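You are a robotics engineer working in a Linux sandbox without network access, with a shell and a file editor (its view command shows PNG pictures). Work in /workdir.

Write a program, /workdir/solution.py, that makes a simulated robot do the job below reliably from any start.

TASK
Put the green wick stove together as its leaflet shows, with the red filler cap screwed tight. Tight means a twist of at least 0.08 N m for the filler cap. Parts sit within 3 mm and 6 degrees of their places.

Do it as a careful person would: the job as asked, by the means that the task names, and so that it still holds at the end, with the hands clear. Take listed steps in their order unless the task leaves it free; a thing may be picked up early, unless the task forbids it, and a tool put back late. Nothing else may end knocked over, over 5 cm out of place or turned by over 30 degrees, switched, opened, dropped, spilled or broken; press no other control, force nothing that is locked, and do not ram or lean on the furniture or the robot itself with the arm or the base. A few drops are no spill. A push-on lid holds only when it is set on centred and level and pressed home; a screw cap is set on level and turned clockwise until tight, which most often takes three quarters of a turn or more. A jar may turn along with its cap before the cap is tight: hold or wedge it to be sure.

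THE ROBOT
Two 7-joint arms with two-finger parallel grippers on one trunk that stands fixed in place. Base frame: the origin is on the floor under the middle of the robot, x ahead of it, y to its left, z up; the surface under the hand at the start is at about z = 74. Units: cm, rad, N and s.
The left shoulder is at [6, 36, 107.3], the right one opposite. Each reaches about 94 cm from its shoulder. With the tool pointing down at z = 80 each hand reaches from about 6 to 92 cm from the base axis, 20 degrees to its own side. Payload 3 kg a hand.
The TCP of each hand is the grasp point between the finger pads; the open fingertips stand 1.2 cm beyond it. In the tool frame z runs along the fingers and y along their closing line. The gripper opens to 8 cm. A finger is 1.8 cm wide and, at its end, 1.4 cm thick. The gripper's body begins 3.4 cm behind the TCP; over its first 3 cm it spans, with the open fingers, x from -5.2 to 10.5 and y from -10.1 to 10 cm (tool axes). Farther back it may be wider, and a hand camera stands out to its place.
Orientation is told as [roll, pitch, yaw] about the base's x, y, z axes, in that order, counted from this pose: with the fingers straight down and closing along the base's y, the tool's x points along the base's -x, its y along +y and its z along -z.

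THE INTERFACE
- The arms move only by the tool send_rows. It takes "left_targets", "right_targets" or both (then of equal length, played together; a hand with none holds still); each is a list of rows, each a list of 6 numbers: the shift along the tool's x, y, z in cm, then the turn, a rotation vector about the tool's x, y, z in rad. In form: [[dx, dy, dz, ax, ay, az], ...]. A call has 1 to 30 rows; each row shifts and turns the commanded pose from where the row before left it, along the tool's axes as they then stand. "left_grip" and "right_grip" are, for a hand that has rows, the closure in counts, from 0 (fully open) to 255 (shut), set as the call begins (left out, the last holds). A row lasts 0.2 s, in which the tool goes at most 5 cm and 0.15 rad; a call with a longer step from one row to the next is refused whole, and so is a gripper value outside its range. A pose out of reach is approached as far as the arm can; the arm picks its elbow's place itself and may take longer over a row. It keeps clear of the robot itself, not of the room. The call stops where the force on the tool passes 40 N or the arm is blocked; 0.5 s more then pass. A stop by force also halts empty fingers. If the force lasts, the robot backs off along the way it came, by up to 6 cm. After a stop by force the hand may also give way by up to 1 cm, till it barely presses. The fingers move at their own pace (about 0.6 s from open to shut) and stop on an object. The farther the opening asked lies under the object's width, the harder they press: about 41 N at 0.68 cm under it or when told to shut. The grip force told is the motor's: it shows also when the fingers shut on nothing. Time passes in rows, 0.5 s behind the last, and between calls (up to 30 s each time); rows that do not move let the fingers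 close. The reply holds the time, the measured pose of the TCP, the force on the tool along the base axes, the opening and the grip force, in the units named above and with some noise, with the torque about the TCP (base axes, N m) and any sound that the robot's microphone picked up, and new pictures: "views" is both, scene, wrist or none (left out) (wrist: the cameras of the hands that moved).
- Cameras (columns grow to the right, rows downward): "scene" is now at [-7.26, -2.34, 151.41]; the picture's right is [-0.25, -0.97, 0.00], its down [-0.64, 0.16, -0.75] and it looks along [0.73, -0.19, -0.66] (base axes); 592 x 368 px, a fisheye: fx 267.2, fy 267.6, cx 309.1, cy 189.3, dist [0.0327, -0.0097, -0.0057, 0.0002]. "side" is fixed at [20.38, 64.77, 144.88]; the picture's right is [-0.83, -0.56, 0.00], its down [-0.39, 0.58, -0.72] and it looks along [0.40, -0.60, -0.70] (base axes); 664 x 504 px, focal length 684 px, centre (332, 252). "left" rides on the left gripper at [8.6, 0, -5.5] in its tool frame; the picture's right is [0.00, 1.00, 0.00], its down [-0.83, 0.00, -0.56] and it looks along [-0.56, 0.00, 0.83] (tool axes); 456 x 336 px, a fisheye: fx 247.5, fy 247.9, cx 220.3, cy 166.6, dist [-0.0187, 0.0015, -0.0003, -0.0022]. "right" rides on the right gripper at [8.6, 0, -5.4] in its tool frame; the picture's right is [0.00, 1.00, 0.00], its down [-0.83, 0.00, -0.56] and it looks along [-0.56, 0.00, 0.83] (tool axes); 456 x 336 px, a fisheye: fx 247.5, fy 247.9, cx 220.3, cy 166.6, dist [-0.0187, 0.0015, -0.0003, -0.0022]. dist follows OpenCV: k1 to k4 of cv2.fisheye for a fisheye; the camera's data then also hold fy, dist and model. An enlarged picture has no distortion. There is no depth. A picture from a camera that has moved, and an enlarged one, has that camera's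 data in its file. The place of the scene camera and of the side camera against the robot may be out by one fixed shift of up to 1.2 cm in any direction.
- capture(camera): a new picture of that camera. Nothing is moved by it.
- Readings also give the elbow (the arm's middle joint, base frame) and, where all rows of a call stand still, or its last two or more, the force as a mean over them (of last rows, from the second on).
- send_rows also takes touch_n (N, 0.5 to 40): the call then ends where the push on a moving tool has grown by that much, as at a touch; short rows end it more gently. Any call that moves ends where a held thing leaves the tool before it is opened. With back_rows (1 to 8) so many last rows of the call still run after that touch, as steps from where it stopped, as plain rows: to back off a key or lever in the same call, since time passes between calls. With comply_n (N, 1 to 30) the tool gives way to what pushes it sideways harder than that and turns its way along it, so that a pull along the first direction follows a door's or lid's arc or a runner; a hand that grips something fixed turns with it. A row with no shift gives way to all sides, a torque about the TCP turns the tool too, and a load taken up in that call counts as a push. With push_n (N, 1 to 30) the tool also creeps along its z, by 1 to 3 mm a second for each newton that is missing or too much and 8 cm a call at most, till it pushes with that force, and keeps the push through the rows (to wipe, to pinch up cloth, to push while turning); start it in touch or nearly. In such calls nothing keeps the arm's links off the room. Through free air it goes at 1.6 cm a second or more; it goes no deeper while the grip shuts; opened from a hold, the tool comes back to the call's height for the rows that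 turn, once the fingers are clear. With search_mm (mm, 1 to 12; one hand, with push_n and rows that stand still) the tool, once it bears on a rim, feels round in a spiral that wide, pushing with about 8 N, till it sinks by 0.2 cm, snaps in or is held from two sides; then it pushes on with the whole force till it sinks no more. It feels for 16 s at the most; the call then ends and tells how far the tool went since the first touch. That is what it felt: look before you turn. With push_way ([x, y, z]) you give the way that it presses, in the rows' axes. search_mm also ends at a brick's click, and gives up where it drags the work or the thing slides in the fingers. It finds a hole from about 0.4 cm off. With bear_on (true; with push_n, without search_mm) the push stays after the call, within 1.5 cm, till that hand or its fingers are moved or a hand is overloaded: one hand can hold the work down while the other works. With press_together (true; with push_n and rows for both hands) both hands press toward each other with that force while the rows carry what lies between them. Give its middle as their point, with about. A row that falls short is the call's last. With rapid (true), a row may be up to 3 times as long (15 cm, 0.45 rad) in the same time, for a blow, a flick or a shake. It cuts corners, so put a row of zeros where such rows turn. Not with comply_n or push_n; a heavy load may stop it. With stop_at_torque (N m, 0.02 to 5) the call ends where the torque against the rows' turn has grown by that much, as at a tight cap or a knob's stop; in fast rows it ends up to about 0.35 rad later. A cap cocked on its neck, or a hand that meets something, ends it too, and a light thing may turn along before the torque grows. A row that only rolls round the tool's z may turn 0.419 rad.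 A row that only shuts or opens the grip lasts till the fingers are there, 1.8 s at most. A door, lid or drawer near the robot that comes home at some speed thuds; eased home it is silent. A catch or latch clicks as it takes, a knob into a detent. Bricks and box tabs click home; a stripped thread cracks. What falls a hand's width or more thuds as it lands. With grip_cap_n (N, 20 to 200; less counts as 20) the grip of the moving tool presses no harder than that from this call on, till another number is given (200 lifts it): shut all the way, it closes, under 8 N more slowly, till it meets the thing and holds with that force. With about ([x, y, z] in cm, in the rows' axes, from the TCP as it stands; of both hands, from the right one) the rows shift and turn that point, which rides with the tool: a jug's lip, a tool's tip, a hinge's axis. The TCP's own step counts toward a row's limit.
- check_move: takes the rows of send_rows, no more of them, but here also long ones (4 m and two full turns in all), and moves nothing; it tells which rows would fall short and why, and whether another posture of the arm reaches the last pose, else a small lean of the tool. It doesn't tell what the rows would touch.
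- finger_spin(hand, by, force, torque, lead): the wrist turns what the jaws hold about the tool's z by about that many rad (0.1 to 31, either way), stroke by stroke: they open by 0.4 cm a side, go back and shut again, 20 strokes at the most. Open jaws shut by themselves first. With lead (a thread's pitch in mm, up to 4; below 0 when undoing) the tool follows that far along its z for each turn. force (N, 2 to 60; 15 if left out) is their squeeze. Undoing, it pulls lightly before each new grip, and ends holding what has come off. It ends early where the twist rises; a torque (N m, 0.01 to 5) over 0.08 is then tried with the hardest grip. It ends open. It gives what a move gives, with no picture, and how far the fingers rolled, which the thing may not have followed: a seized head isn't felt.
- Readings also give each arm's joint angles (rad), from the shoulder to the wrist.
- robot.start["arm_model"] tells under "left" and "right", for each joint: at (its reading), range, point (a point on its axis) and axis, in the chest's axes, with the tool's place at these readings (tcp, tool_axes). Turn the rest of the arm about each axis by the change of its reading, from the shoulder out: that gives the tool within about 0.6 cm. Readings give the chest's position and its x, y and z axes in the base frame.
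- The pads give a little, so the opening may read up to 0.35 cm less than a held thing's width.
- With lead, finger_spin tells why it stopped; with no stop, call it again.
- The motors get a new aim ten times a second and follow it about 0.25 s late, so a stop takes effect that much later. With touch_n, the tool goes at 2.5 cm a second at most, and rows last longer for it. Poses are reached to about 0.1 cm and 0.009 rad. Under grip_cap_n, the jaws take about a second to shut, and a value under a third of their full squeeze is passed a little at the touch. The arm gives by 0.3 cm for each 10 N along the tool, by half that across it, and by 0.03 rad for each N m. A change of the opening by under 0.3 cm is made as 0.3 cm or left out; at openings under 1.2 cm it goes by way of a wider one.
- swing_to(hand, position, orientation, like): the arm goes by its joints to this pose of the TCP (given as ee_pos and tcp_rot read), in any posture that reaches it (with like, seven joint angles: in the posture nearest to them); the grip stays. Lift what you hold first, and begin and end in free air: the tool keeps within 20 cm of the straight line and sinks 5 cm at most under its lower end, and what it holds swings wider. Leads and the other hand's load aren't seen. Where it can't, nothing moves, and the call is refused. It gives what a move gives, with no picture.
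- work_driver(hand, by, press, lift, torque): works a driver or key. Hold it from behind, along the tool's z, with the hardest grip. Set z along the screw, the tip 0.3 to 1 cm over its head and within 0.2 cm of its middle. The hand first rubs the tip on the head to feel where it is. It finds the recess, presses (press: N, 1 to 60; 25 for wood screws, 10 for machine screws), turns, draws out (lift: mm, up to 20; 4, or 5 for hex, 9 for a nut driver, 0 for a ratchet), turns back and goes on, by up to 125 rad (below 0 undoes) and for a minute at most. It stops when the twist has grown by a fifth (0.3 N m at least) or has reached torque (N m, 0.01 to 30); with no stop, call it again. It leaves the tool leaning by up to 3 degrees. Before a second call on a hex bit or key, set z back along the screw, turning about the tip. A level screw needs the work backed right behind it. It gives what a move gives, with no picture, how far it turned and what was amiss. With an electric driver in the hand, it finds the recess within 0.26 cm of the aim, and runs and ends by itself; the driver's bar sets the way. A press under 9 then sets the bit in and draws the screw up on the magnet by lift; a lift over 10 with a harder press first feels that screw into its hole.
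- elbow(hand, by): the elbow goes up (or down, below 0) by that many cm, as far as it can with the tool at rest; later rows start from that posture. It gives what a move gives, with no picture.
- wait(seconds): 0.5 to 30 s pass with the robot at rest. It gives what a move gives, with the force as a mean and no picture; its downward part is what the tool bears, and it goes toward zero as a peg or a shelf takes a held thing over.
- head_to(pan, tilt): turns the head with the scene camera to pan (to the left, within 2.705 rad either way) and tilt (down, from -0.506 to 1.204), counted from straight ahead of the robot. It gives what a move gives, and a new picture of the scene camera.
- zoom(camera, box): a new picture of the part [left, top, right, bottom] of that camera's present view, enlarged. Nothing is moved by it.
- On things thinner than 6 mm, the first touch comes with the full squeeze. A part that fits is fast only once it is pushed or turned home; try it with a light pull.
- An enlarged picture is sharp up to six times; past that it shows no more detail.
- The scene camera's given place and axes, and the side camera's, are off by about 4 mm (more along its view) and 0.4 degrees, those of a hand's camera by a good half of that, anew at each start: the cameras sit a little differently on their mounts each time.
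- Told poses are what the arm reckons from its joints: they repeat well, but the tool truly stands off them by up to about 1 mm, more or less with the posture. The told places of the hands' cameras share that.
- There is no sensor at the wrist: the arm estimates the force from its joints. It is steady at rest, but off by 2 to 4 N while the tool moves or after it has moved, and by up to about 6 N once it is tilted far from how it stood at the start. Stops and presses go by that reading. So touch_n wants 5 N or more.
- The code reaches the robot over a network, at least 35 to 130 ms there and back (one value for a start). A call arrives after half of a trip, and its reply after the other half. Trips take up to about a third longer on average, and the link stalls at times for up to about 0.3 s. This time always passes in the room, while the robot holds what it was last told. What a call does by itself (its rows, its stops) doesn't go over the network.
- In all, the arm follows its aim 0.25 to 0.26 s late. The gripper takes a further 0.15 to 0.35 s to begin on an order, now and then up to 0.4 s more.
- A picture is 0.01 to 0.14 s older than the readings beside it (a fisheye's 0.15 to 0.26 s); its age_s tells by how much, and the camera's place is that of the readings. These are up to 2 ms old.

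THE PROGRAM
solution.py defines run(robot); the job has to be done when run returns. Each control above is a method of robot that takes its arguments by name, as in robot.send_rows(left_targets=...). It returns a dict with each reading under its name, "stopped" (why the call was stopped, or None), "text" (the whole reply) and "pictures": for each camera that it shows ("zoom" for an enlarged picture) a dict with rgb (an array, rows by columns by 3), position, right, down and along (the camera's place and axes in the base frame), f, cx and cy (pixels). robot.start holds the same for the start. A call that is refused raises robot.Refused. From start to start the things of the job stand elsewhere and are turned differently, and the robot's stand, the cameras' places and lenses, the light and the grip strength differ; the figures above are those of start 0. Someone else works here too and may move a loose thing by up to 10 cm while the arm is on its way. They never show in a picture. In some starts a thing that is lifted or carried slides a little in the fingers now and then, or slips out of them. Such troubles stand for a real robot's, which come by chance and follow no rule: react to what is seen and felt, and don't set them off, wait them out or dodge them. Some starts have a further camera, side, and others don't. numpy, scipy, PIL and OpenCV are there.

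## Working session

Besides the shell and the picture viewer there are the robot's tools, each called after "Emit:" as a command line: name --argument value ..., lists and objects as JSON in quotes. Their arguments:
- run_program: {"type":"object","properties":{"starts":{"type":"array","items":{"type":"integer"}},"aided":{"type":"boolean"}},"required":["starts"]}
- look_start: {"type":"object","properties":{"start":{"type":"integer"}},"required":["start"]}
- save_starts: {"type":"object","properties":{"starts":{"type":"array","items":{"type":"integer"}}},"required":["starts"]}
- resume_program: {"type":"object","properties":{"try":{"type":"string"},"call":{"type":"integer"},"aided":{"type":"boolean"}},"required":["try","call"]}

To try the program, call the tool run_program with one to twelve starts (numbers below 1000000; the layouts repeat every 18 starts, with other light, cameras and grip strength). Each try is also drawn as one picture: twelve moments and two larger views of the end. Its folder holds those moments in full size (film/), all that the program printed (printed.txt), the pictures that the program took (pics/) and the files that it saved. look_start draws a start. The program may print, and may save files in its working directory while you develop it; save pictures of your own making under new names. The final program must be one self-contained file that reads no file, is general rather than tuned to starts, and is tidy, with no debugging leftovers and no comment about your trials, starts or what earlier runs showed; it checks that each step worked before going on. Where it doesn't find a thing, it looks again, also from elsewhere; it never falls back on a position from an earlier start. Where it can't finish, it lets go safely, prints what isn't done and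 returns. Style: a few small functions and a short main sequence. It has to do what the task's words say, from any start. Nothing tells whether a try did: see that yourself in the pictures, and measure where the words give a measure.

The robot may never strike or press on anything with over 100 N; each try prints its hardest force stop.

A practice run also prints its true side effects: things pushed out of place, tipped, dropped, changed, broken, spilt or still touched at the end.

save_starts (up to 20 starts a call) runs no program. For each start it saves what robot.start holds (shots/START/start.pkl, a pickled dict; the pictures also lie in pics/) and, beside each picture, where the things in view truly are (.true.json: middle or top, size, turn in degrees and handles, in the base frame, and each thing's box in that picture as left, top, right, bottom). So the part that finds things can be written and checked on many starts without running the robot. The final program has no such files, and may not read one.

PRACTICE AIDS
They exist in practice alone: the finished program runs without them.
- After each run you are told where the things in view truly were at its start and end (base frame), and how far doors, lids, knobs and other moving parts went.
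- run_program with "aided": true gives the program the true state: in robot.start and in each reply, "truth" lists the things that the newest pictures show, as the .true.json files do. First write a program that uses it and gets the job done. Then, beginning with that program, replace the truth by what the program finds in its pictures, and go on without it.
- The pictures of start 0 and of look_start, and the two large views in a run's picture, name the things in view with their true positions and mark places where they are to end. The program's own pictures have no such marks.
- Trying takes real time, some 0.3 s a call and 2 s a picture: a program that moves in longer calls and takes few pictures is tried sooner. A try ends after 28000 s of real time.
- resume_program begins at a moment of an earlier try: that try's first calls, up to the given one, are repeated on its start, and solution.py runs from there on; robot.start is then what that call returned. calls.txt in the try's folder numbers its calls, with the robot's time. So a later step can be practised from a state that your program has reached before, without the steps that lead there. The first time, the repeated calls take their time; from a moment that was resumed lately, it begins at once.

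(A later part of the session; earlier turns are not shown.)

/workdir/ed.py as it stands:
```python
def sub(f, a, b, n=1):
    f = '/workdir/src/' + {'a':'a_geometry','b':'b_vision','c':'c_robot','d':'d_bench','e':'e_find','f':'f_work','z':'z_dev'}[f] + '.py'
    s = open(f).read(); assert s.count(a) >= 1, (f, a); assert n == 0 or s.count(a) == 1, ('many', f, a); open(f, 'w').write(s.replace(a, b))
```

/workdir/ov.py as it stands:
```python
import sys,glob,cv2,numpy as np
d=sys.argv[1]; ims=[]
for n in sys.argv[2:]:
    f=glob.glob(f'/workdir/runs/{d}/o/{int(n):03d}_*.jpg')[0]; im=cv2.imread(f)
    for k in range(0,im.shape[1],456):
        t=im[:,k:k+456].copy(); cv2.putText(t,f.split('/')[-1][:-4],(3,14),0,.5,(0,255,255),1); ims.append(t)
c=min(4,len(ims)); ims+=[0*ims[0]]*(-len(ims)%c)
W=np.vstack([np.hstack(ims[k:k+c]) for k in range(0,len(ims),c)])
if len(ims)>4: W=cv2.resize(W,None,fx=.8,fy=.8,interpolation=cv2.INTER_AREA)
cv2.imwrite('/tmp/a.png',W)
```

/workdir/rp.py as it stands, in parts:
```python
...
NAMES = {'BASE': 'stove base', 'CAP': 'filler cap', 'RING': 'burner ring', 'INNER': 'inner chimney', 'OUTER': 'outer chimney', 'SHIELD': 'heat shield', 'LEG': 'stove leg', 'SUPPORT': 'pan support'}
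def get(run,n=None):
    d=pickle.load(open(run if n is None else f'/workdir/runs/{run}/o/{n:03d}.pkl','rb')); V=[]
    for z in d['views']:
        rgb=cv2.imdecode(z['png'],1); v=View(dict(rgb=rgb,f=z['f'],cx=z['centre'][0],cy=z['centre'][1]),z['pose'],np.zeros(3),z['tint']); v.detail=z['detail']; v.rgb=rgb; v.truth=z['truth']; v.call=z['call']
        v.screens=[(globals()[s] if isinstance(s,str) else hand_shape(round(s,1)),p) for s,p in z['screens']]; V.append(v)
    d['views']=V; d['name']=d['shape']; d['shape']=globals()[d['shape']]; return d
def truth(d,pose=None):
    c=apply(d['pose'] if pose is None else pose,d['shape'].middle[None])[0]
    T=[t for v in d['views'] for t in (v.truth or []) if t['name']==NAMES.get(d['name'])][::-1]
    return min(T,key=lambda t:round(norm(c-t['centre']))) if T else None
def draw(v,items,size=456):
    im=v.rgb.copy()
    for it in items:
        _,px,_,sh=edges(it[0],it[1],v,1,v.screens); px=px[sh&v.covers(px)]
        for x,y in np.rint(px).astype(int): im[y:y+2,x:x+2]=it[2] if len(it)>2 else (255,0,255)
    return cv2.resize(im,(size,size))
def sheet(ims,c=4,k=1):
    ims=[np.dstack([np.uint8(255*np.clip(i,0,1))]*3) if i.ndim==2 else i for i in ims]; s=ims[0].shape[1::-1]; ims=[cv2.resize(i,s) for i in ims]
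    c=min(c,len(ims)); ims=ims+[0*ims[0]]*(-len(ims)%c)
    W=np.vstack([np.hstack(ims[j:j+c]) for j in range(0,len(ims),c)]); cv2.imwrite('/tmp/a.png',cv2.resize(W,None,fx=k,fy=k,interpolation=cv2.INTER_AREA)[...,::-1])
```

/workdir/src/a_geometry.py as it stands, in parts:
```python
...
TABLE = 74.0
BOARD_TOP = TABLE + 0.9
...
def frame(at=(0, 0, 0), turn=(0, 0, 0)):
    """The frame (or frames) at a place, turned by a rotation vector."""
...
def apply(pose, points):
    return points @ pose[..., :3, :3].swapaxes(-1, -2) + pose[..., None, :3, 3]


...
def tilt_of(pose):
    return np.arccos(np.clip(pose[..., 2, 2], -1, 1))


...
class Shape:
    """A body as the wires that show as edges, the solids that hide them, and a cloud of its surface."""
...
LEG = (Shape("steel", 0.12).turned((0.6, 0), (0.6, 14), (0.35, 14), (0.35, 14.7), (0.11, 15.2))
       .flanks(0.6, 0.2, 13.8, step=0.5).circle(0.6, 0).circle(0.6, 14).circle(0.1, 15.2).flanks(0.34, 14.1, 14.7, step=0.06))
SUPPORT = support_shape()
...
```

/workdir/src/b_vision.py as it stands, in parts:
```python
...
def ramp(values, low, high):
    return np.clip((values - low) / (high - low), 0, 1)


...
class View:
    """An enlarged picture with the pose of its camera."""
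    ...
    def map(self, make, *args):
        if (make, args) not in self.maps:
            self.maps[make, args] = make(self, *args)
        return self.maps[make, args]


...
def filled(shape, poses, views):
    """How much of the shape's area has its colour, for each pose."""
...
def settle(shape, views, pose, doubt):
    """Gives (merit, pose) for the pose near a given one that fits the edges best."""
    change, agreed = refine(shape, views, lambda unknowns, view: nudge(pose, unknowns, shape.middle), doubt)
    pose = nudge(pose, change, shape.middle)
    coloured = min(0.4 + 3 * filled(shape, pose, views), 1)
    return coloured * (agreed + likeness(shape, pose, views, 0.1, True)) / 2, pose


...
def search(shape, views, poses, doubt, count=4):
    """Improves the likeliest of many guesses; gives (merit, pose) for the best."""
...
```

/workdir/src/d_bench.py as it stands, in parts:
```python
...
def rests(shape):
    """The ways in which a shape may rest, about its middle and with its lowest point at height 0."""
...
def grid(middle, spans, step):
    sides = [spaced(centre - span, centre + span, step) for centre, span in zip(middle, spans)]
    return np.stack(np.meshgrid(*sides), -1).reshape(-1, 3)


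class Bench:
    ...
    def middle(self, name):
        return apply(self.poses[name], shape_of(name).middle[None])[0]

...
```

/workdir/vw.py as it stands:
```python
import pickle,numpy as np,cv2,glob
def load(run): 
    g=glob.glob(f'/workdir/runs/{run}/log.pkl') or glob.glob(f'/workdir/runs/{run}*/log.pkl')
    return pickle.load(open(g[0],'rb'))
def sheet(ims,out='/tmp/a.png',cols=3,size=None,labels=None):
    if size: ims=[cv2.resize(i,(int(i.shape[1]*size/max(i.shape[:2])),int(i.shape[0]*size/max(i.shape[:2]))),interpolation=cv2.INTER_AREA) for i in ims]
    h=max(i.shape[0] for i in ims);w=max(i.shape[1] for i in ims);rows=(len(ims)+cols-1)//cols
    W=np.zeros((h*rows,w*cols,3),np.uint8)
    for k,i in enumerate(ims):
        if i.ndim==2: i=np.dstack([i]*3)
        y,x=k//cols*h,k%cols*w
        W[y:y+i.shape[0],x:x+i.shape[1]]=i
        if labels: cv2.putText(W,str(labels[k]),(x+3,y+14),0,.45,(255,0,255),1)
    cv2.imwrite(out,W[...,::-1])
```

```bash
cd /workdir && sed -n '/is_seated burner ring True/,$p' runs/017_start7/log.txt | cut -c1-170 | head -40; grep "spot inner" runs/017_start7/log.txt | head -2; echo; sed -n '/is_seated burner ring True/,$p' runs/017_start8/log.txt | cut -c1-170 | head -6; head -24 runs/017_start8/log.txt | tail -14 | cut -c1-150; echo;  head -28 runs/017_start5/log.txt | tail -20 | cut -c1-250
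```

```text
[194 342s] is_seated burner ring True [-0.25  0.14  7.17]
[202 353s]   #44 inspect inner chimney 0.08 [ 57.02 -31.88  77.07] tilt 107.1 err [26.72 23.02  1.07] true tilt 90
[202 353s]   #45 inspect inner chimney 0.49 [ 53.15 -28.38  76.33] tilt 95.3 err [22.85 26.52  0.33] true tilt 90
[202 353s]   #46 inspect inner chimney 0.33 [ 57.12 -29.51  78.54] tilt 12.7 err [26.82 25.39  2.54] true tilt 90
[206 358s]   #47 spot inner chimney 0.44 [ 55.7  -21.78  76.27] tilt 81.7 err [25.4  33.12  0.27] true tilt 90
[210 362s]   #48 spot inner chimney 0.38 [ 52.71 -27.64  76.52] tilt 87.3 err [22.41 27.26  0.52] true tilt 90
[220 369s]   #49 spot stove leaflet 0.71 [74.7  10.93 87.24] tilt 0.1
[220 369s]   #50 spot heat shield 0.82 [ 45.81 -40.71  80.23] tilt 0.7 err [-0.39  0.29  0.13] true tilt 0
[220 369s]   #51 spot stove leg 0.74 [ 37.85 -34.98  82.51] tilt 0.4 err [-0.15  0.02  0.01] true tilt 0
[220 369s]   #52 spot stove leg 0.72 [ 37.83 -40.86  82.39] tilt 0.6 err [-0.07 -0.06 -0.11] true tilt 0
[220 369s]   #53 spot stove leg 0.76 [ 37.66 -46.61  82.5 ] tilt 1.4 err [-0.14 -0.01  0.  ] true tilt 0
[220 369s]   #54 spot outer chimney 0.81 [ 53.16 -29.8   79.71] tilt 0.1 err [-0.34  0.1   0.21] true tilt 0
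[220 369s]   #55 spot inner chimney 0.80 [ 57.   -32.18  76.8 ] tilt 85.7 err [26.7  22.72  0.8 ] true tilt 90
[220 369s]   #56 spot pan support 0.76 [40.91 23.75 76.41] tilt 0.4 err [-0.1   0.01  0.32] true tilt 0
[220 369s] survey
[228 391s]   #57 inspect inner chimney 0.12 [ 56.74 -32.34  76.93] tilt 82.2 err [26.44 22.56  0.93] true tilt 90
[228 391s]   #58 inspect inner chimney 0.33 [ 53.93 -29.53  78.3 ] tilt 63.0 err [23.63 25.37  2.3 ] true tilt 90
[228 391s]   #59 inspect inner chimney 0.28 [ 57.53 -29.33  78.73] tilt 14.7 err [27.23 25.57  2.73] true tilt 90
[232 398s]   #60 spot inner chimney 0.85 [ 30.16 -55.09  76.13] tilt 89.6 err [-0.14 -0.19  0.13] true tilt 90
[240 408s]   #61 inspect inner chimney 0.66 [ 30.18 -54.98  75.69] tilt 89.9 err [-0.12 -0.08 -0.31] true tilt 90
[240 408s]   #62 inspect inner chimney 0.61 [ 30.17 -54.96  75.72] tilt 88.1 err [-0.13 -0.06 -0.28] true tilt 90
[240 408s]   #63 inspect inner chimney 0.63 [ 30.22 -54.93  75.85] tilt 92.3 err [-0.08 -0.03 -0.15] true tilt 90
[244 415s]   #64 spot inner chimney 0.28 [ 43.89 -48.03  76.78] tilt 88.8 err [13.59  6.87  0.78] true tilt 90
[248 420s]   #65 spot inner chimney 0.58 [ 18.92 -39.28  78.24] tilt 18.1 err [-11.38  15.62   2.24] true tilt 90
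[252 424s]   #66 spot inner chimney 0.51 [ 50.09 -31.51  79.47] tilt 12.7 err [19.79 23.39  3.47] true tilt 90
[259 434s]   #67 spot inner chimney 0.54 [21.46 20.34 78.54] tilt 20.3 err [-8.84 75.24  2.54] true tilt 90
[263 438s]   #68 spot inner chimney 0.37 [64.83  2.09 78.66] tilt 12.6 err [34.53 56.99  2.66] true tilt 90
[267 443s]   #69 spot inner chimney 0.53 [29.43 41.66 75.84] tilt 90.7 err [-0.87 96.56 -0.16] true tilt 90
[271 447s]   #70 spot inner chimney 0.51 [63.93 21.76 78.6 ] tilt 28.2 err [33.63 76.66  2.6 ] true tilt 90
[274 453s] END ['filler cap', 'burner ring'] 64cpu
[48 79s]   #12 spot inner chimney 0.79 [ 57.11 -31.7   76.56] tilt 102.0 err [26.81 23.2   0.56] true tilt 90
[206 358s]   #47 spot inner chimney 0.44 [ 55.7  -21.78  76.27] tilt 81.7 err [25.4  33.12  0.27] true tilt 90

[150 276s] is_seated burner ring True [-0.    0.06  7.24]
[150 276s] TROUBLE no hand gets a view of the inner chimney
[153 280s] recover
[153 280s] TROUBLE no hand gets a view of the inner chimney
[155 282s] recover
[155 282s] TROUBLE no hand gets a view of the inner chimney
[49 77s]   #8 spot stove leg 0.70 [ 43.69 -27.19  82.51] tilt 0.6 err [-0.01 -0.09  0.01] true tilt 0
[49 77s]   #9 spot stove leg 0.73 [ 43.74 -33.    82.53] tilt 0.8 err [ 0.04 -0.1   0.03] true tilt 0
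[49 77s]   #10 spot stove leg 0.75 [ 43.78 -38.79  82.6 ] tilt 1.3 err [-0.02 -0.09  0.1 ] true tilt 0
[49 77s]   #11 spot outer chimney 0.78 [ 64.32 -20.16  80.39] tilt 14.9 err [-1.58  0.34  1.29] true tilt 14
[49 77s]   #12 spot inner chimney 0.85 [ 34.25 -32.41  75.78] tilt 89.0 err [ 0.05 -0.11 -0.12] true tilt 90
[49 77s]   #13 spot burner ring 0.85 [46.71 15.47 76.09] tilt 0.4 err [ 0.01 -0.03 -0.01] true tilt 0
[49 77s]   #14 spot pan support 0.78 [53.09 35.5  76.29] tilt 0.4 err [-0.12 -0.05  0.19] true tilt 0
[49 77s]   #15 spot filler cap 0.91 [62.51 15.28 75.94] tilt 1.3 err [-0.19 -0.02  0.24] true tilt 0
[49 77s] survey
[56 104s]   #16 inspect filler cap 0.92 [62.73 15.29 75.77] tilt 0.4 err [ 0.03 -0.01  0.07] true tilt 0
[56 104s] is_seated filler cap False [11.53 16.19 -0.01]
[57 104s] plan filler cap left final grip [0.  0.  1.8] 0.0 pick [62.73 15.29 76.72] lean 0 heading -123 wound -1.0 place [43.98 -1.1  81.7 ] lean 0 h
[62 110s]   #17 confirm filler cap 0.95 [62.7  15.19 75.69] tilt 1.0 err [-0.   -0.11 -0.01] true tilt 0
[66 115s]   #18 confirm filler cap 0.93 [62.7  15.18 75.71] tilt 1.6 err [ 0.   -0.12  0.01] true tilt 0

[46 76s]   #6 spot stove leaflet 0.65 [117.52  13.82  87.25] tilt 0.0
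[46 76s]   #7 spot heat shield 0.77 [ 84.09 -31.23  80.68] tilt 0.6 err [-0.91  0.17  0.58] true tilt 0
[46 76s]   #8 spot stove leg 0.74 [ 68.86 -24.61  82.51] tilt 0.3 err [ 0.06 -0.11  0.01] true tilt 0
[46 76s]   #9 spot stove leg 0.72 [ 68.68 -30.43  82.49] tilt 0.2 err [-0.02 -0.13 -0.01] true tilt 0
[46 76s]   #10 spot stove leg 0.73 [ 68.64 -36.33  82.36] tilt 0.3 err [ 0.14 -0.23 -0.14] true tilt 0
[46 76s]   #11 spot outer chimney 0.76 [ 81.27 -17.33  80.25] tilt 0.2 err [-1.03  0.07  0.75] true tilt 0
[46 76s]   #12 spot inner chimney 0.81 [ 70.99 -16.35  79.14] tilt 0.8 err [-0.01 -0.15  0.04] true tilt 0
[46 76s]   #13 spot burner ring 0.78 [73.45 17.88 76.12] tilt 4.0 err [-0.15 -0.02  0.02] true tilt 0
[46 76s]   #14 spot pan support 0.75 [74.21 39.58 76.28] tilt 0.1 err [-0.18 -0.14  0.18] true tilt 0
[46 76s]   #15 spot filler cap 0.72 [89.81 17.55 75.86] tilt 26.6 err [-1.39 -0.25  0.46] true tilt 27
[46 76s] survey
[54 107s]   #16 inspect filler cap 0.59 [91.28 17.68 75.32] tilt 35.2 err [ 0.08 -0.12 -0.08] true tilt 27
[54 107s]   #17 inspect filler cap 0.58 [91.28 17.65 75.25] tilt 40.6 err [ 0.08 -0.15 -0.15] true tilt 27
[54 107s]   #18 inspect filler cap 0.84 [91.21 17.75 75.5 ] tilt 26.2 err [ 0.01 -0.05  0.1 ] true tilt 27
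[54 107s] is_seated filler cap False [12.69 17.   -0.17]
[54 107s] TROUBLE there is no way to take the filler cap
[57 113s] recover
[65 122s]   #19 inspect filler cap 0.86 [91.22 17.73 75.43] tilt 26.3 err [ 0.02 -0.07  0.03] true tilt 27
[65 122s]   #20 inspect filler cap 0.86 [91.22 17.73 75.44] tilt 26.3 err [ 0.02 -0.07  0.04] true tilt 27
[65 122s]   #21 inspect filler cap 0.86 [91.22 17.73 75.43] tilt 26.2 err [ 0.02 -0.07  0.03] true tilt 27
```

```bash
cd /workdir && cat > t8.py <<'EOF'
from rp import *
import collections
R=collections.defaultdict(list)
for pat in sys.argv[1:]:
  for f in sorted(glob.glob(f'runs/{pat}*/o/*.pkl')):
    d=get(f)
    if d['name'] not in NAMES or d['who'] not in ('inspect','examine','confirm'): continue
    t=truth(d); sh=d['shape']
    if t is None: ok=False
    else: e=norm(apply(d['pose'],sh.middle[None])[0]-t['centre']); ok=e<(1.3 if sh is SUPPORT else .45) and abs(np.degrees(tilt_of(d['pose']))-t['tilt'])<5
    if not ok and t is not None and e<2: continue
    where='hand' if d['who']=='examine' else 'conf' if d['who']=='confirm' else 'stove' if d['pose'][2,3]>79.5 else 'lying' if tilt_of(d['pose'])>.8 else 'table'
    m=settle(sh,d['views'],d['pose'],(.1,.1,.1,.01,.01,.01))[0]
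    R[d['name'],where,bool(ok)].append(m)
    if not ok and m>.5: print(f,d['name'],round(m,2),apply(d['pose'],sh.middle[None])[0],np.degrees(tilt_of(d['pose'])).round())
for k in sorted(R): a=np.array(R[k]); print(k,len(a),np.percentile(a,[0,10,50,90,100]))
EOF
python t8.py 015 016 017; sed -n 1,60p off.py
```

```text
runs/015_start2/o/034.pkl INNER 0.51 [ 50.18 -11.06  77.53] 8.0
runs/015_start2/o/035.pkl INNER 0.6 [ 50.73 -10.73  78.59] 10.0
runs/015_start2/o/039.pkl INNER 0.56 [ 50.39 -10.77  78.47] 11.0
runs/015_start2/o/042.pkl INNER 0.52 [ 49.66 -10.56  83.66] 17.0
runs/015_start2/o/043.pkl INNER 0.5 [ 49.99 -11.04  80.12] 16.0
runs/015_start2/o/049.pkl INNER 0.54 [ 49.52 -10.43  79.76] 15.0
runs/015_start2/o/050.pkl INNER 0.55 [ 49.44 -10.42  79.48] 14.0
runs/015_start2/o/051.pkl INNER 0.66 [ 50.15 -10.15  78.55] 15.0
runs/015_start2/o/052.pkl INNER 0.67 [49.93 -9.99 78.43] 17.0
runs/015_start2/o/055.pkl INNER 0.51 [ 49.78 -10.58  80.54] 15.0
runs/015_start2/o/059.pkl INNER 0.6 [ 49.7  -10.77  80.84] 16.0
runs/016_start3/o/069.pkl LEG 0.59 [68.3  -1.12 90.5 ] 5.0
runs/016_start3/o/071.pkl LEG 0.57 [68.79 -1.21 87.42] 2.0
runs/017_start16/o/039.pkl INNER 0.7 [ 45.42 -14.89  79.3 ] 5.0
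runs/017_start16/o/085.pkl LEG 0.64 [ 44.23 -26.15  85.8 ] 20.0
runs/017_start16/o/086.pkl LEG 0.61 [45.04 10.63 92.71] 3.0
runs/017_start16/o/088.pkl LEG 0.58 [45.44 10.94 90.25] 1.0
runs/017_start16/o/089.pkl LEG 0.63 [45.43 10.92 91.24] 2.0
runs/017_start16/o/091.pkl LEG 0.63 [45.5  10.76 90.25] 1.0
runs/017_start16/o/092.pkl LEG 0.62 [45.56 10.85 91.31] 0.0
runs/017_start16/o/094.pkl LEG 0.63 [45.42 10.73 90.3 ] 0.0
runs/017_start16/o/095.pkl LEG 0.62 [45.45 10.66 91.21] 1.0
runs/017_start16/o/097.pkl LEG 0.6 [45.51 10.87 90.24] 0.0
runs/017_start16/o/099.pkl LEG 0.52 [42.11 22.9  80.92] 44.0
runs/017_start16/o/100.pkl LEG 0.53 [41.38 21.57 75.4 ] 92.0
runs/017_start16/o/113.pkl LEG 0.52 [74.41 27.98 74.66] 90.0
runs/017_start16/o/114.pkl LEG 0.63 [75.73 32.74 74.5 ] 93.0
runs/017_start16/o/115.pkl LEG 0.63 [75.55 32.09 74.42] 93.0
runs/017_start4/o/327.pkl LEG 0.53 [ 41.19 -38.27  75.11] 91.0
runs/017_start4/o/332.pkl LEG 0.7 [ 45.31 -35.56  73.38] 102.0
runs/017_start4/o/334.pkl LEG 0.67 [ 45.28 -35.59  73.45] 102.0
('CAP', 'conf', True) 40 [0.81 0.91 0.94 0.95 0.96]
('CAP', 'hand', True) 59 [0.79 0.83 0.86 0.88 0.89]
('CAP', 'stove', True) 19 [0.78 0.91 0.93 0.95 0.95]
('CAP', 'table', True) 43 [0.49 0.84 0.86 0.94 0.95]
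('INNER', 'conf', False) 12 [0.2  0.24 0.38 0.47 0.48]
('INNER', 'conf', True) 35 [0.83 0.89 0.91 0.93 0.93]
('INNER', 'hand', True) 56 [0.79 0.8  0.86 0.89 0.9 ]
('INNER', 'lying', False) 10 [0.08 0.12 0.29 0.41 0.47]
('INNER', 'lying', True) 3 [0.62 0.62 0.65 0.65 0.65]
('INNER', 'stove', False) 1 [0.52 0.52 0.52 0.52 0.52]
('INNER', 'stove', True) 16 [0.84 0.86 0.87 0.9  0.91]
('INNER', 'table', False) 20 [0.28 0.32 0.5  0.66 0.7 ]
('INNER', 'table', True) 21 [0.76 0.76 0.89 0.91 0.91]
('LEG', 'conf', True) 56 [0.52 0.74 0.77 0.8  0.83]
('LEG', 'hand', False) 11 [0.57 0.58 0.62 0.63 0.64]
('LEG', 'hand', True) 77 [0.66 0.71 0.76 0.81 0.83]
('LEG', 'lying', False) 17 [0.05 0.15 0.41 0.65 0.7 ]
('LEG', 'lying', True) 3 [0.53 0.53 0.55 0.56 0.56]
('LEG', 'stove', False) 1 [0.08 0.08 0.08 0.08 0.08]
('LEG', 'stove', True) 25 [0.74 0.78 0.82 0.86 0.88]
('LEG', 'table', False) 6 [0.02 0.09 0.19 0.45 0.52]
('LEG', 'table', True) 33 [0.74 0.75 0.81 0.86 0.87]
('OUTER', 'conf', True) 70 [0.63 0.73 0.81 0.86 0.88]
('OUTER', 'hand', True) 93 [0.7  0.76 0.79 0.83 0.84]
('OUTER', 'lying', False) 3 [0.05 0.07 0.13 0.24 0.27]
('OUTER', 'lying', True) 67 [0.59 0.67 0.69 0.7  0.75]
('OUTER', 'stove', False) 2 [0.13 0.14 0.2  0.26 0.27]
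('OUTER', 'stove', True) 14 [0.78 0.8  0.84 0.86 0.86]
('OUTER', 'table', False) 2 [0.2  0.21 0.26 0.31 0.32]
('OUTER', 'table', True) 21 [0.79 0.81 0.83 0.86 0.88]
('RING', 'conf', True) 40 [0.75 0.76 0.81 0.88 0.88]
('RING', 'hand', True) 60 [0.74 0.8  0.83 0.84 0.86]
('RING', 'stove', True) 20 [0.66 0.85 0.89 0.9  0.9 ]
('RING', 'table', True) 23 [0.74 0.76 0.88 0.9  0.9 ]
('SHIELD', 'conf', True) 40 [0.7  0.74 0.85 0.89 0.9 ]
('SHIELD', 'hand', True) 52 [0.8  0.81 0.83 0.88 0.88]
('SHIELD', 'lying', False) 2 [-0.02 -0.02 -0.02 -0.01 -0.01]
('SHIELD', 'stove', False) 1 [0.07 0.07 0.07 0.07 0.07]
('SHIELD', 'stove', True) 14 [0.71 0.77 0.79 0.8  0.81]
('SHIELD', 'table', True) 36 [0.67 0.67 0.8  0.83 0.84]
('SUPPORT', 'conf', False) 2 [0.05 0.05 0.05 0.05 0.05]
('SUPPORT', 'conf', True) 38 [0.71 0.72 0.74 0.79 0.82]
('SUPPORT', 'hand', True) 97 [0.6  0.65 0.69 0.77 0.8 ]
('SUPPORT', 'stove', True) 9 [0.65 0.65 0.67 0.69 0.69]
('SUPPORT', 'table', False) 3 [0.07 0.07 0.11 0.12 0.13]
('SUPPORT', 'table', True) 44 [0.72 0.73 0.74 0.76 0.76]
import sys,glob,time,pickle,numpy as np,cv2
from vw import load,sheet
np.set_printoptions(precision=2,suppress=True,linewidth=200)
for f in sorted(glob.glob('/workdir/src/[ab]_*.py')): exec(compile(open(f).read(),f,'exec'))
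STARTS=[1,4,5,6,7,8,9,10,11,13,16,17]
SH={'stove base':BASE,'filler cap':CAP,'burner ring':RING,'inner chimney':INNER,'outer chimney':OUTER,'heat shield':SHIELD,'stove leg':LEG,'pan support':SUPPORT}
def campose(z):
    T=np.eye(4); U,_,V=np.linalg.svd(np.array([z['right'],z['down'],z['along']]).T); T[:3,:3]=U@V; T[:3,3]=z['position']; return T
def mk(z,P=None):
    v=View(z,campose(z),np.zeros(3)); v.rgb=z['rgb']; v.z=z
    if P is None:
        d=v.pose[:3,:3]@np.r_[(v.size/2-v.centre)/v.f,1]; P=v.eye+d*(77-v.eye[2])/d[2]
    v.detail=v.scale(np.array(P)); return v
def show(v,items,k=1):
    im=cv2.resize(v.rgb,None,fx=k,fy=k,interpolation=cv2.INTER_CUBIC)
    for it in items:
        _,px,_,sh=edges(it[0],it[1],v,1,v.screens)
        for u in px[sh]:
            x,y=np.round((u+.5)*k-.5).astype(int)
            if 0<=x<im.shape[1] and 0<=y<im.shape[0]: im[y:y+1+(k>1),x:x+1+(k>1)]=it[2] if len(it)>2 else (255,0,255)
    return im
def tpose(t):
    s=SH[t['name']]; c=np.array(t['centre'],float); y=np.radians(t['yaw'])
    if t['name']=='stove base': return frame([c[0],c[1],74.9],UP*(y+np.pi/2))
    if t['name']=='pan support':
        R=spin(y+np.pi/2); w=apply(R,s.cloud); m=(w.max(0)+w.min(0))/2
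        return frame(c-R[:3,:3]@np.array([.9,0,1.2]))@R
    if t['tilt']>60: return frame(c)@spin(y+np.pi/2)@pitch(np.pi/2)@frame(-s.middle)
    return frame(c-s.middle)
def alltruth(L):
    T={}
    for z in L:
        for t in z['truth'] or []:
            k=t['name']+(str(round(t['centre'][1])) if t['name']=='stove leg' else '')
            T.setdefault(k,t)
    return T
def rests(shape):
    o=[np.eye(4)]
    if shape is SUPPORT: o=[spin(a) for a in np.radians(np.arange(0,120,12))]
    if shape is BASE: o=[spin(a) for a in np.radians(np.arange(0,360,10))]
    if shape in (INNER,OUTER,SHIELD,CAP): o+=[spin(a)@pitch(np.pi/2) for a in np.radians(np.arange(0,360 if shape in(INNER,CAP) else 180,15))]
    o=np.array(o)@frame(-shape.middle)
    return lift(-apply(o,shape.cloud)[...,2].min(-1))@o
def guesses(shape,lo,hi,board,step=.8):
    g=np.stack(np.meshgrid(spaced(lo[0],hi[0],step),spaced(lo[1],hi[1],step),[TABLE]),-1).reshape(-1,3)
    g[:,2]+=.9*(np.abs(apply(inv(board),g)[:,:2])<[12.25,43]).all(1)
    return (frame(g)[:,None]@rests(shape)).reshape(-1,4,4)
def err(pose,t):
    s=SH[t['name']]; c=apply(pose,s.middle[None])[0]
    if s is SUPPORT: c=apply(pose,np.array([[.9,0,1.2]]))[0]; c=min((apply(pose@spin(a),np.array([[.9,0,1.2]]))[0] for a in THIRDS),key=lambda c:norm(c-t['centre']))
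    return c-t['centre'],np.degrees(tilt_of(pose))-t['tilt']
def calib(V,B,doubt=(.2,.2,.2,.005,.005,.005)):
    def place(x,v): return v.pose@inv(frame(x[:,6:9],x[:,9:]))@inv(v.pose)@nudge(B,x[:,:6],BASE.middle)
    x,q=refine(BASE,V,place,[2,2,.03,.002,.002,.2,*doubt],(.5,.35,.25,.18,.12,.08,.06,.05))
    return nudge(B,x[:6],BASE.middle),frame(x[6:9],x[9:]),q,x
def calibrated(s):
    L=load(f'010_start{s}'); T=alltruth(L); B=tpose(T['stove base']); D={}; info=[]
    for h in ('left','right'):
        V=[mk(z,B[:3,3]+5*UP) for z in L if z['cam']==h and z['tag']=='stove base']
        B2,D[h],q,x=calib(V,B); info.append((h,q,x,V,B2))
```

```bash
cd /workdir && python ov.py 017_start16 100 101 102 111 114
```

```text
(no output)
```

View /tmp/a.png

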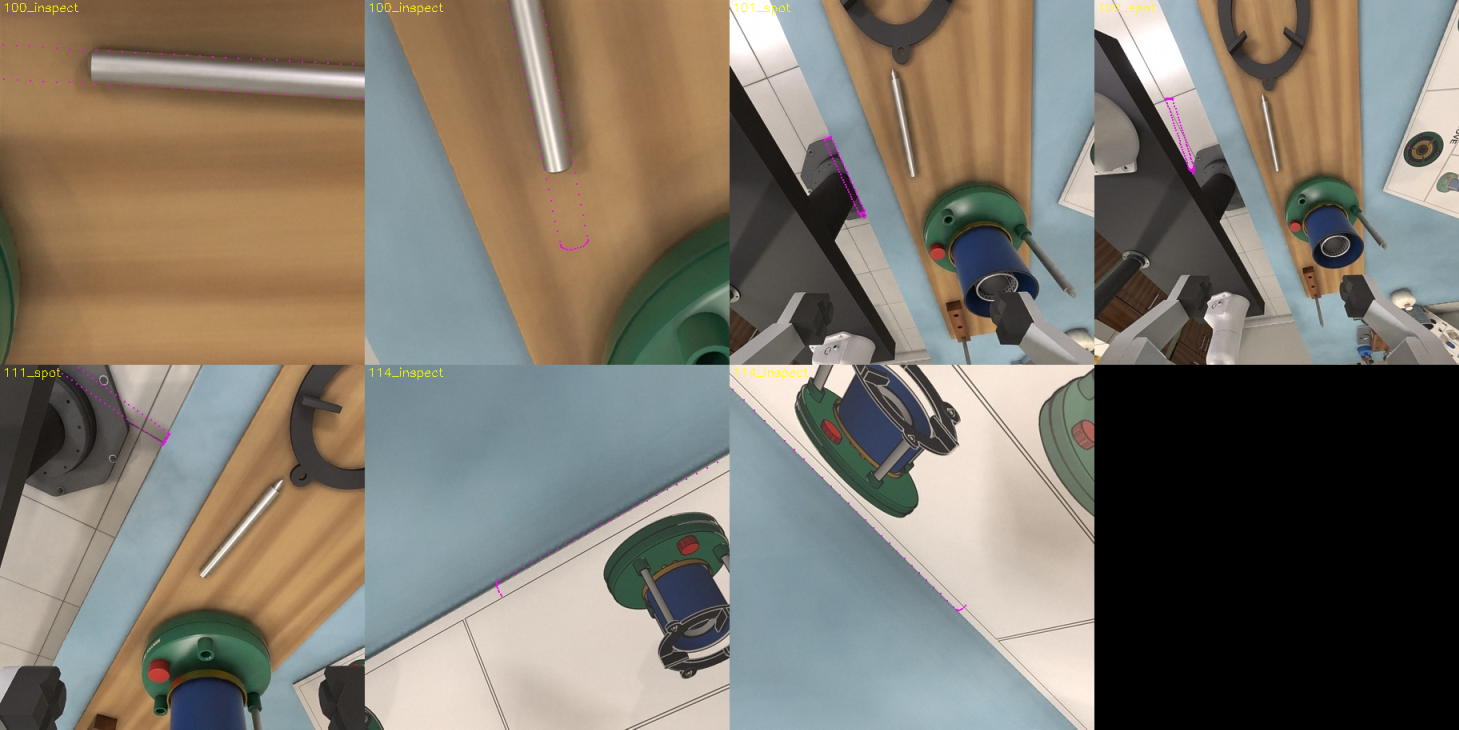

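```bash
cd /workdir && cp -r src src_017 && python - <<'EOF'
from ed import sub
sub('b','''        return {"red": ramp(warm, 0.5, 0.7), "green": ramp(-warm, 0.15, 0.3) * ramp(-cool, 0.08, 0.2),
                "brass": ramp(-cool, 0.55, 0.75), "steel": plain,
''','''        if name == "rod":
            return cv2.morphologyEx(plain, cv2.MORPH_TOPHAT, np.ones((int(2.5 * self.detail) | 1,) * 2))
        return {"red": ramp(warm, 0.5, 0.7), "green": ramp(-warm, 0.15, 0.3) * ramp(-cool, 0.08, 0.2),
                "brass": ramp(-cool, 0.55, 0.75),
''')
sub('a','Shape("steel", 0.12)','Shape("rod", 0.12)')
EOF
cat > t13.py <<'EOF'
from rp import *
ims=[]
for n in (101,102,111,112,117):
    d=get('017_start16',n); v=d['views'][0]
    c=apply(d['pose'],LEG.middle[None])[0] if n>111 else np.array([41.6,22.4,0]); c[2]=0
    pl=grid(c,(16,16,0),.8); pl[:,2]=np.where(np.abs(pl[:,0]-49.6)<12.25,BOARD_TOP,TABLE)
    g=(frame(pl)[:,None]@rests(LEG)).reshape(-1,4,4); t=time.time()
    m,p=search(LEG,[v],g,(1, 1, 0.3, 0.1, 0.1, 0.3))
    print(n,round(m,2),apply(p,LEG.middle[None])[0],p[:3,2],round(filled(LEG,p,[v]),2),f'{time.time()-t:.1f}s')
    ims+=[draw(v,[(LEG,p)]),cv2.resize(v.map(View.colour,'rod'),(456,456))]
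sheet(ims[0::2]+ims[1::2],5,.7)
EOF
python t13.py; python t8.py 016_start12 017_start0 017_start1 017_start16 017_start4 | grep LEG | tail -12
```

```text
101 0.51 [41.56 22.01 82.34] [0.11 0.04 0.99] 0.52 0.4s
102 0.5 [41.56 25.36 82.63] [ 0.06 -0.01  1.  ] 0.66 0.3s
111 0.57 [42.12 25.22 75.32] [-0.13 -0.98  0.14] 0.73 0.4s
112 0.55 [74.61 30.15 74.5 ] [-0.22 -0.97 -0.11] 0.19 0.4s
117 0.39 [60.41 44.29 75.41] [ 0.02 -1.    0.01] 0.18 0.4s
runs/017_start4/o/327.pkl LEG 0.53 [ 41.19 -38.27  75.11] 91.0
runs/017_start4/o/332.pkl LEG 0.7 [ 45.31 -35.56  73.38] 102.0
runs/017_start4/o/334.pkl LEG 0.67 [ 45.28 -35.59  73.45] 102.0
('LEG', 'conf', True) 46 [0.52 0.66 0.77 0.8  0.81]
('LEG', 'hand', False) 18 [0.58 0.59 0.62 0.63 0.64]
('LEG', 'hand', True) 61 [0.66 0.7  0.76 0.81 0.83]
('LEG', 'lying', False) 19 [0.08 0.1  0.52 0.64 0.7 ]
('LEG', 'lying', True) 3 [0.53 0.53 0.55 0.56 0.56]
('LEG', 'stove', False) 1 [0.08 0.08 0.08 0.08 0.08]
('LEG', 'stove', True) 20 [0.74 0.77 0.83 0.85 0.86]
('LEG', 'table', False) 7 [0.02 0.1  0.18 0.52 0.52]
('LEG', 'table', True) 28 [0.74 0.75 0.81 0.86 0.87]
```

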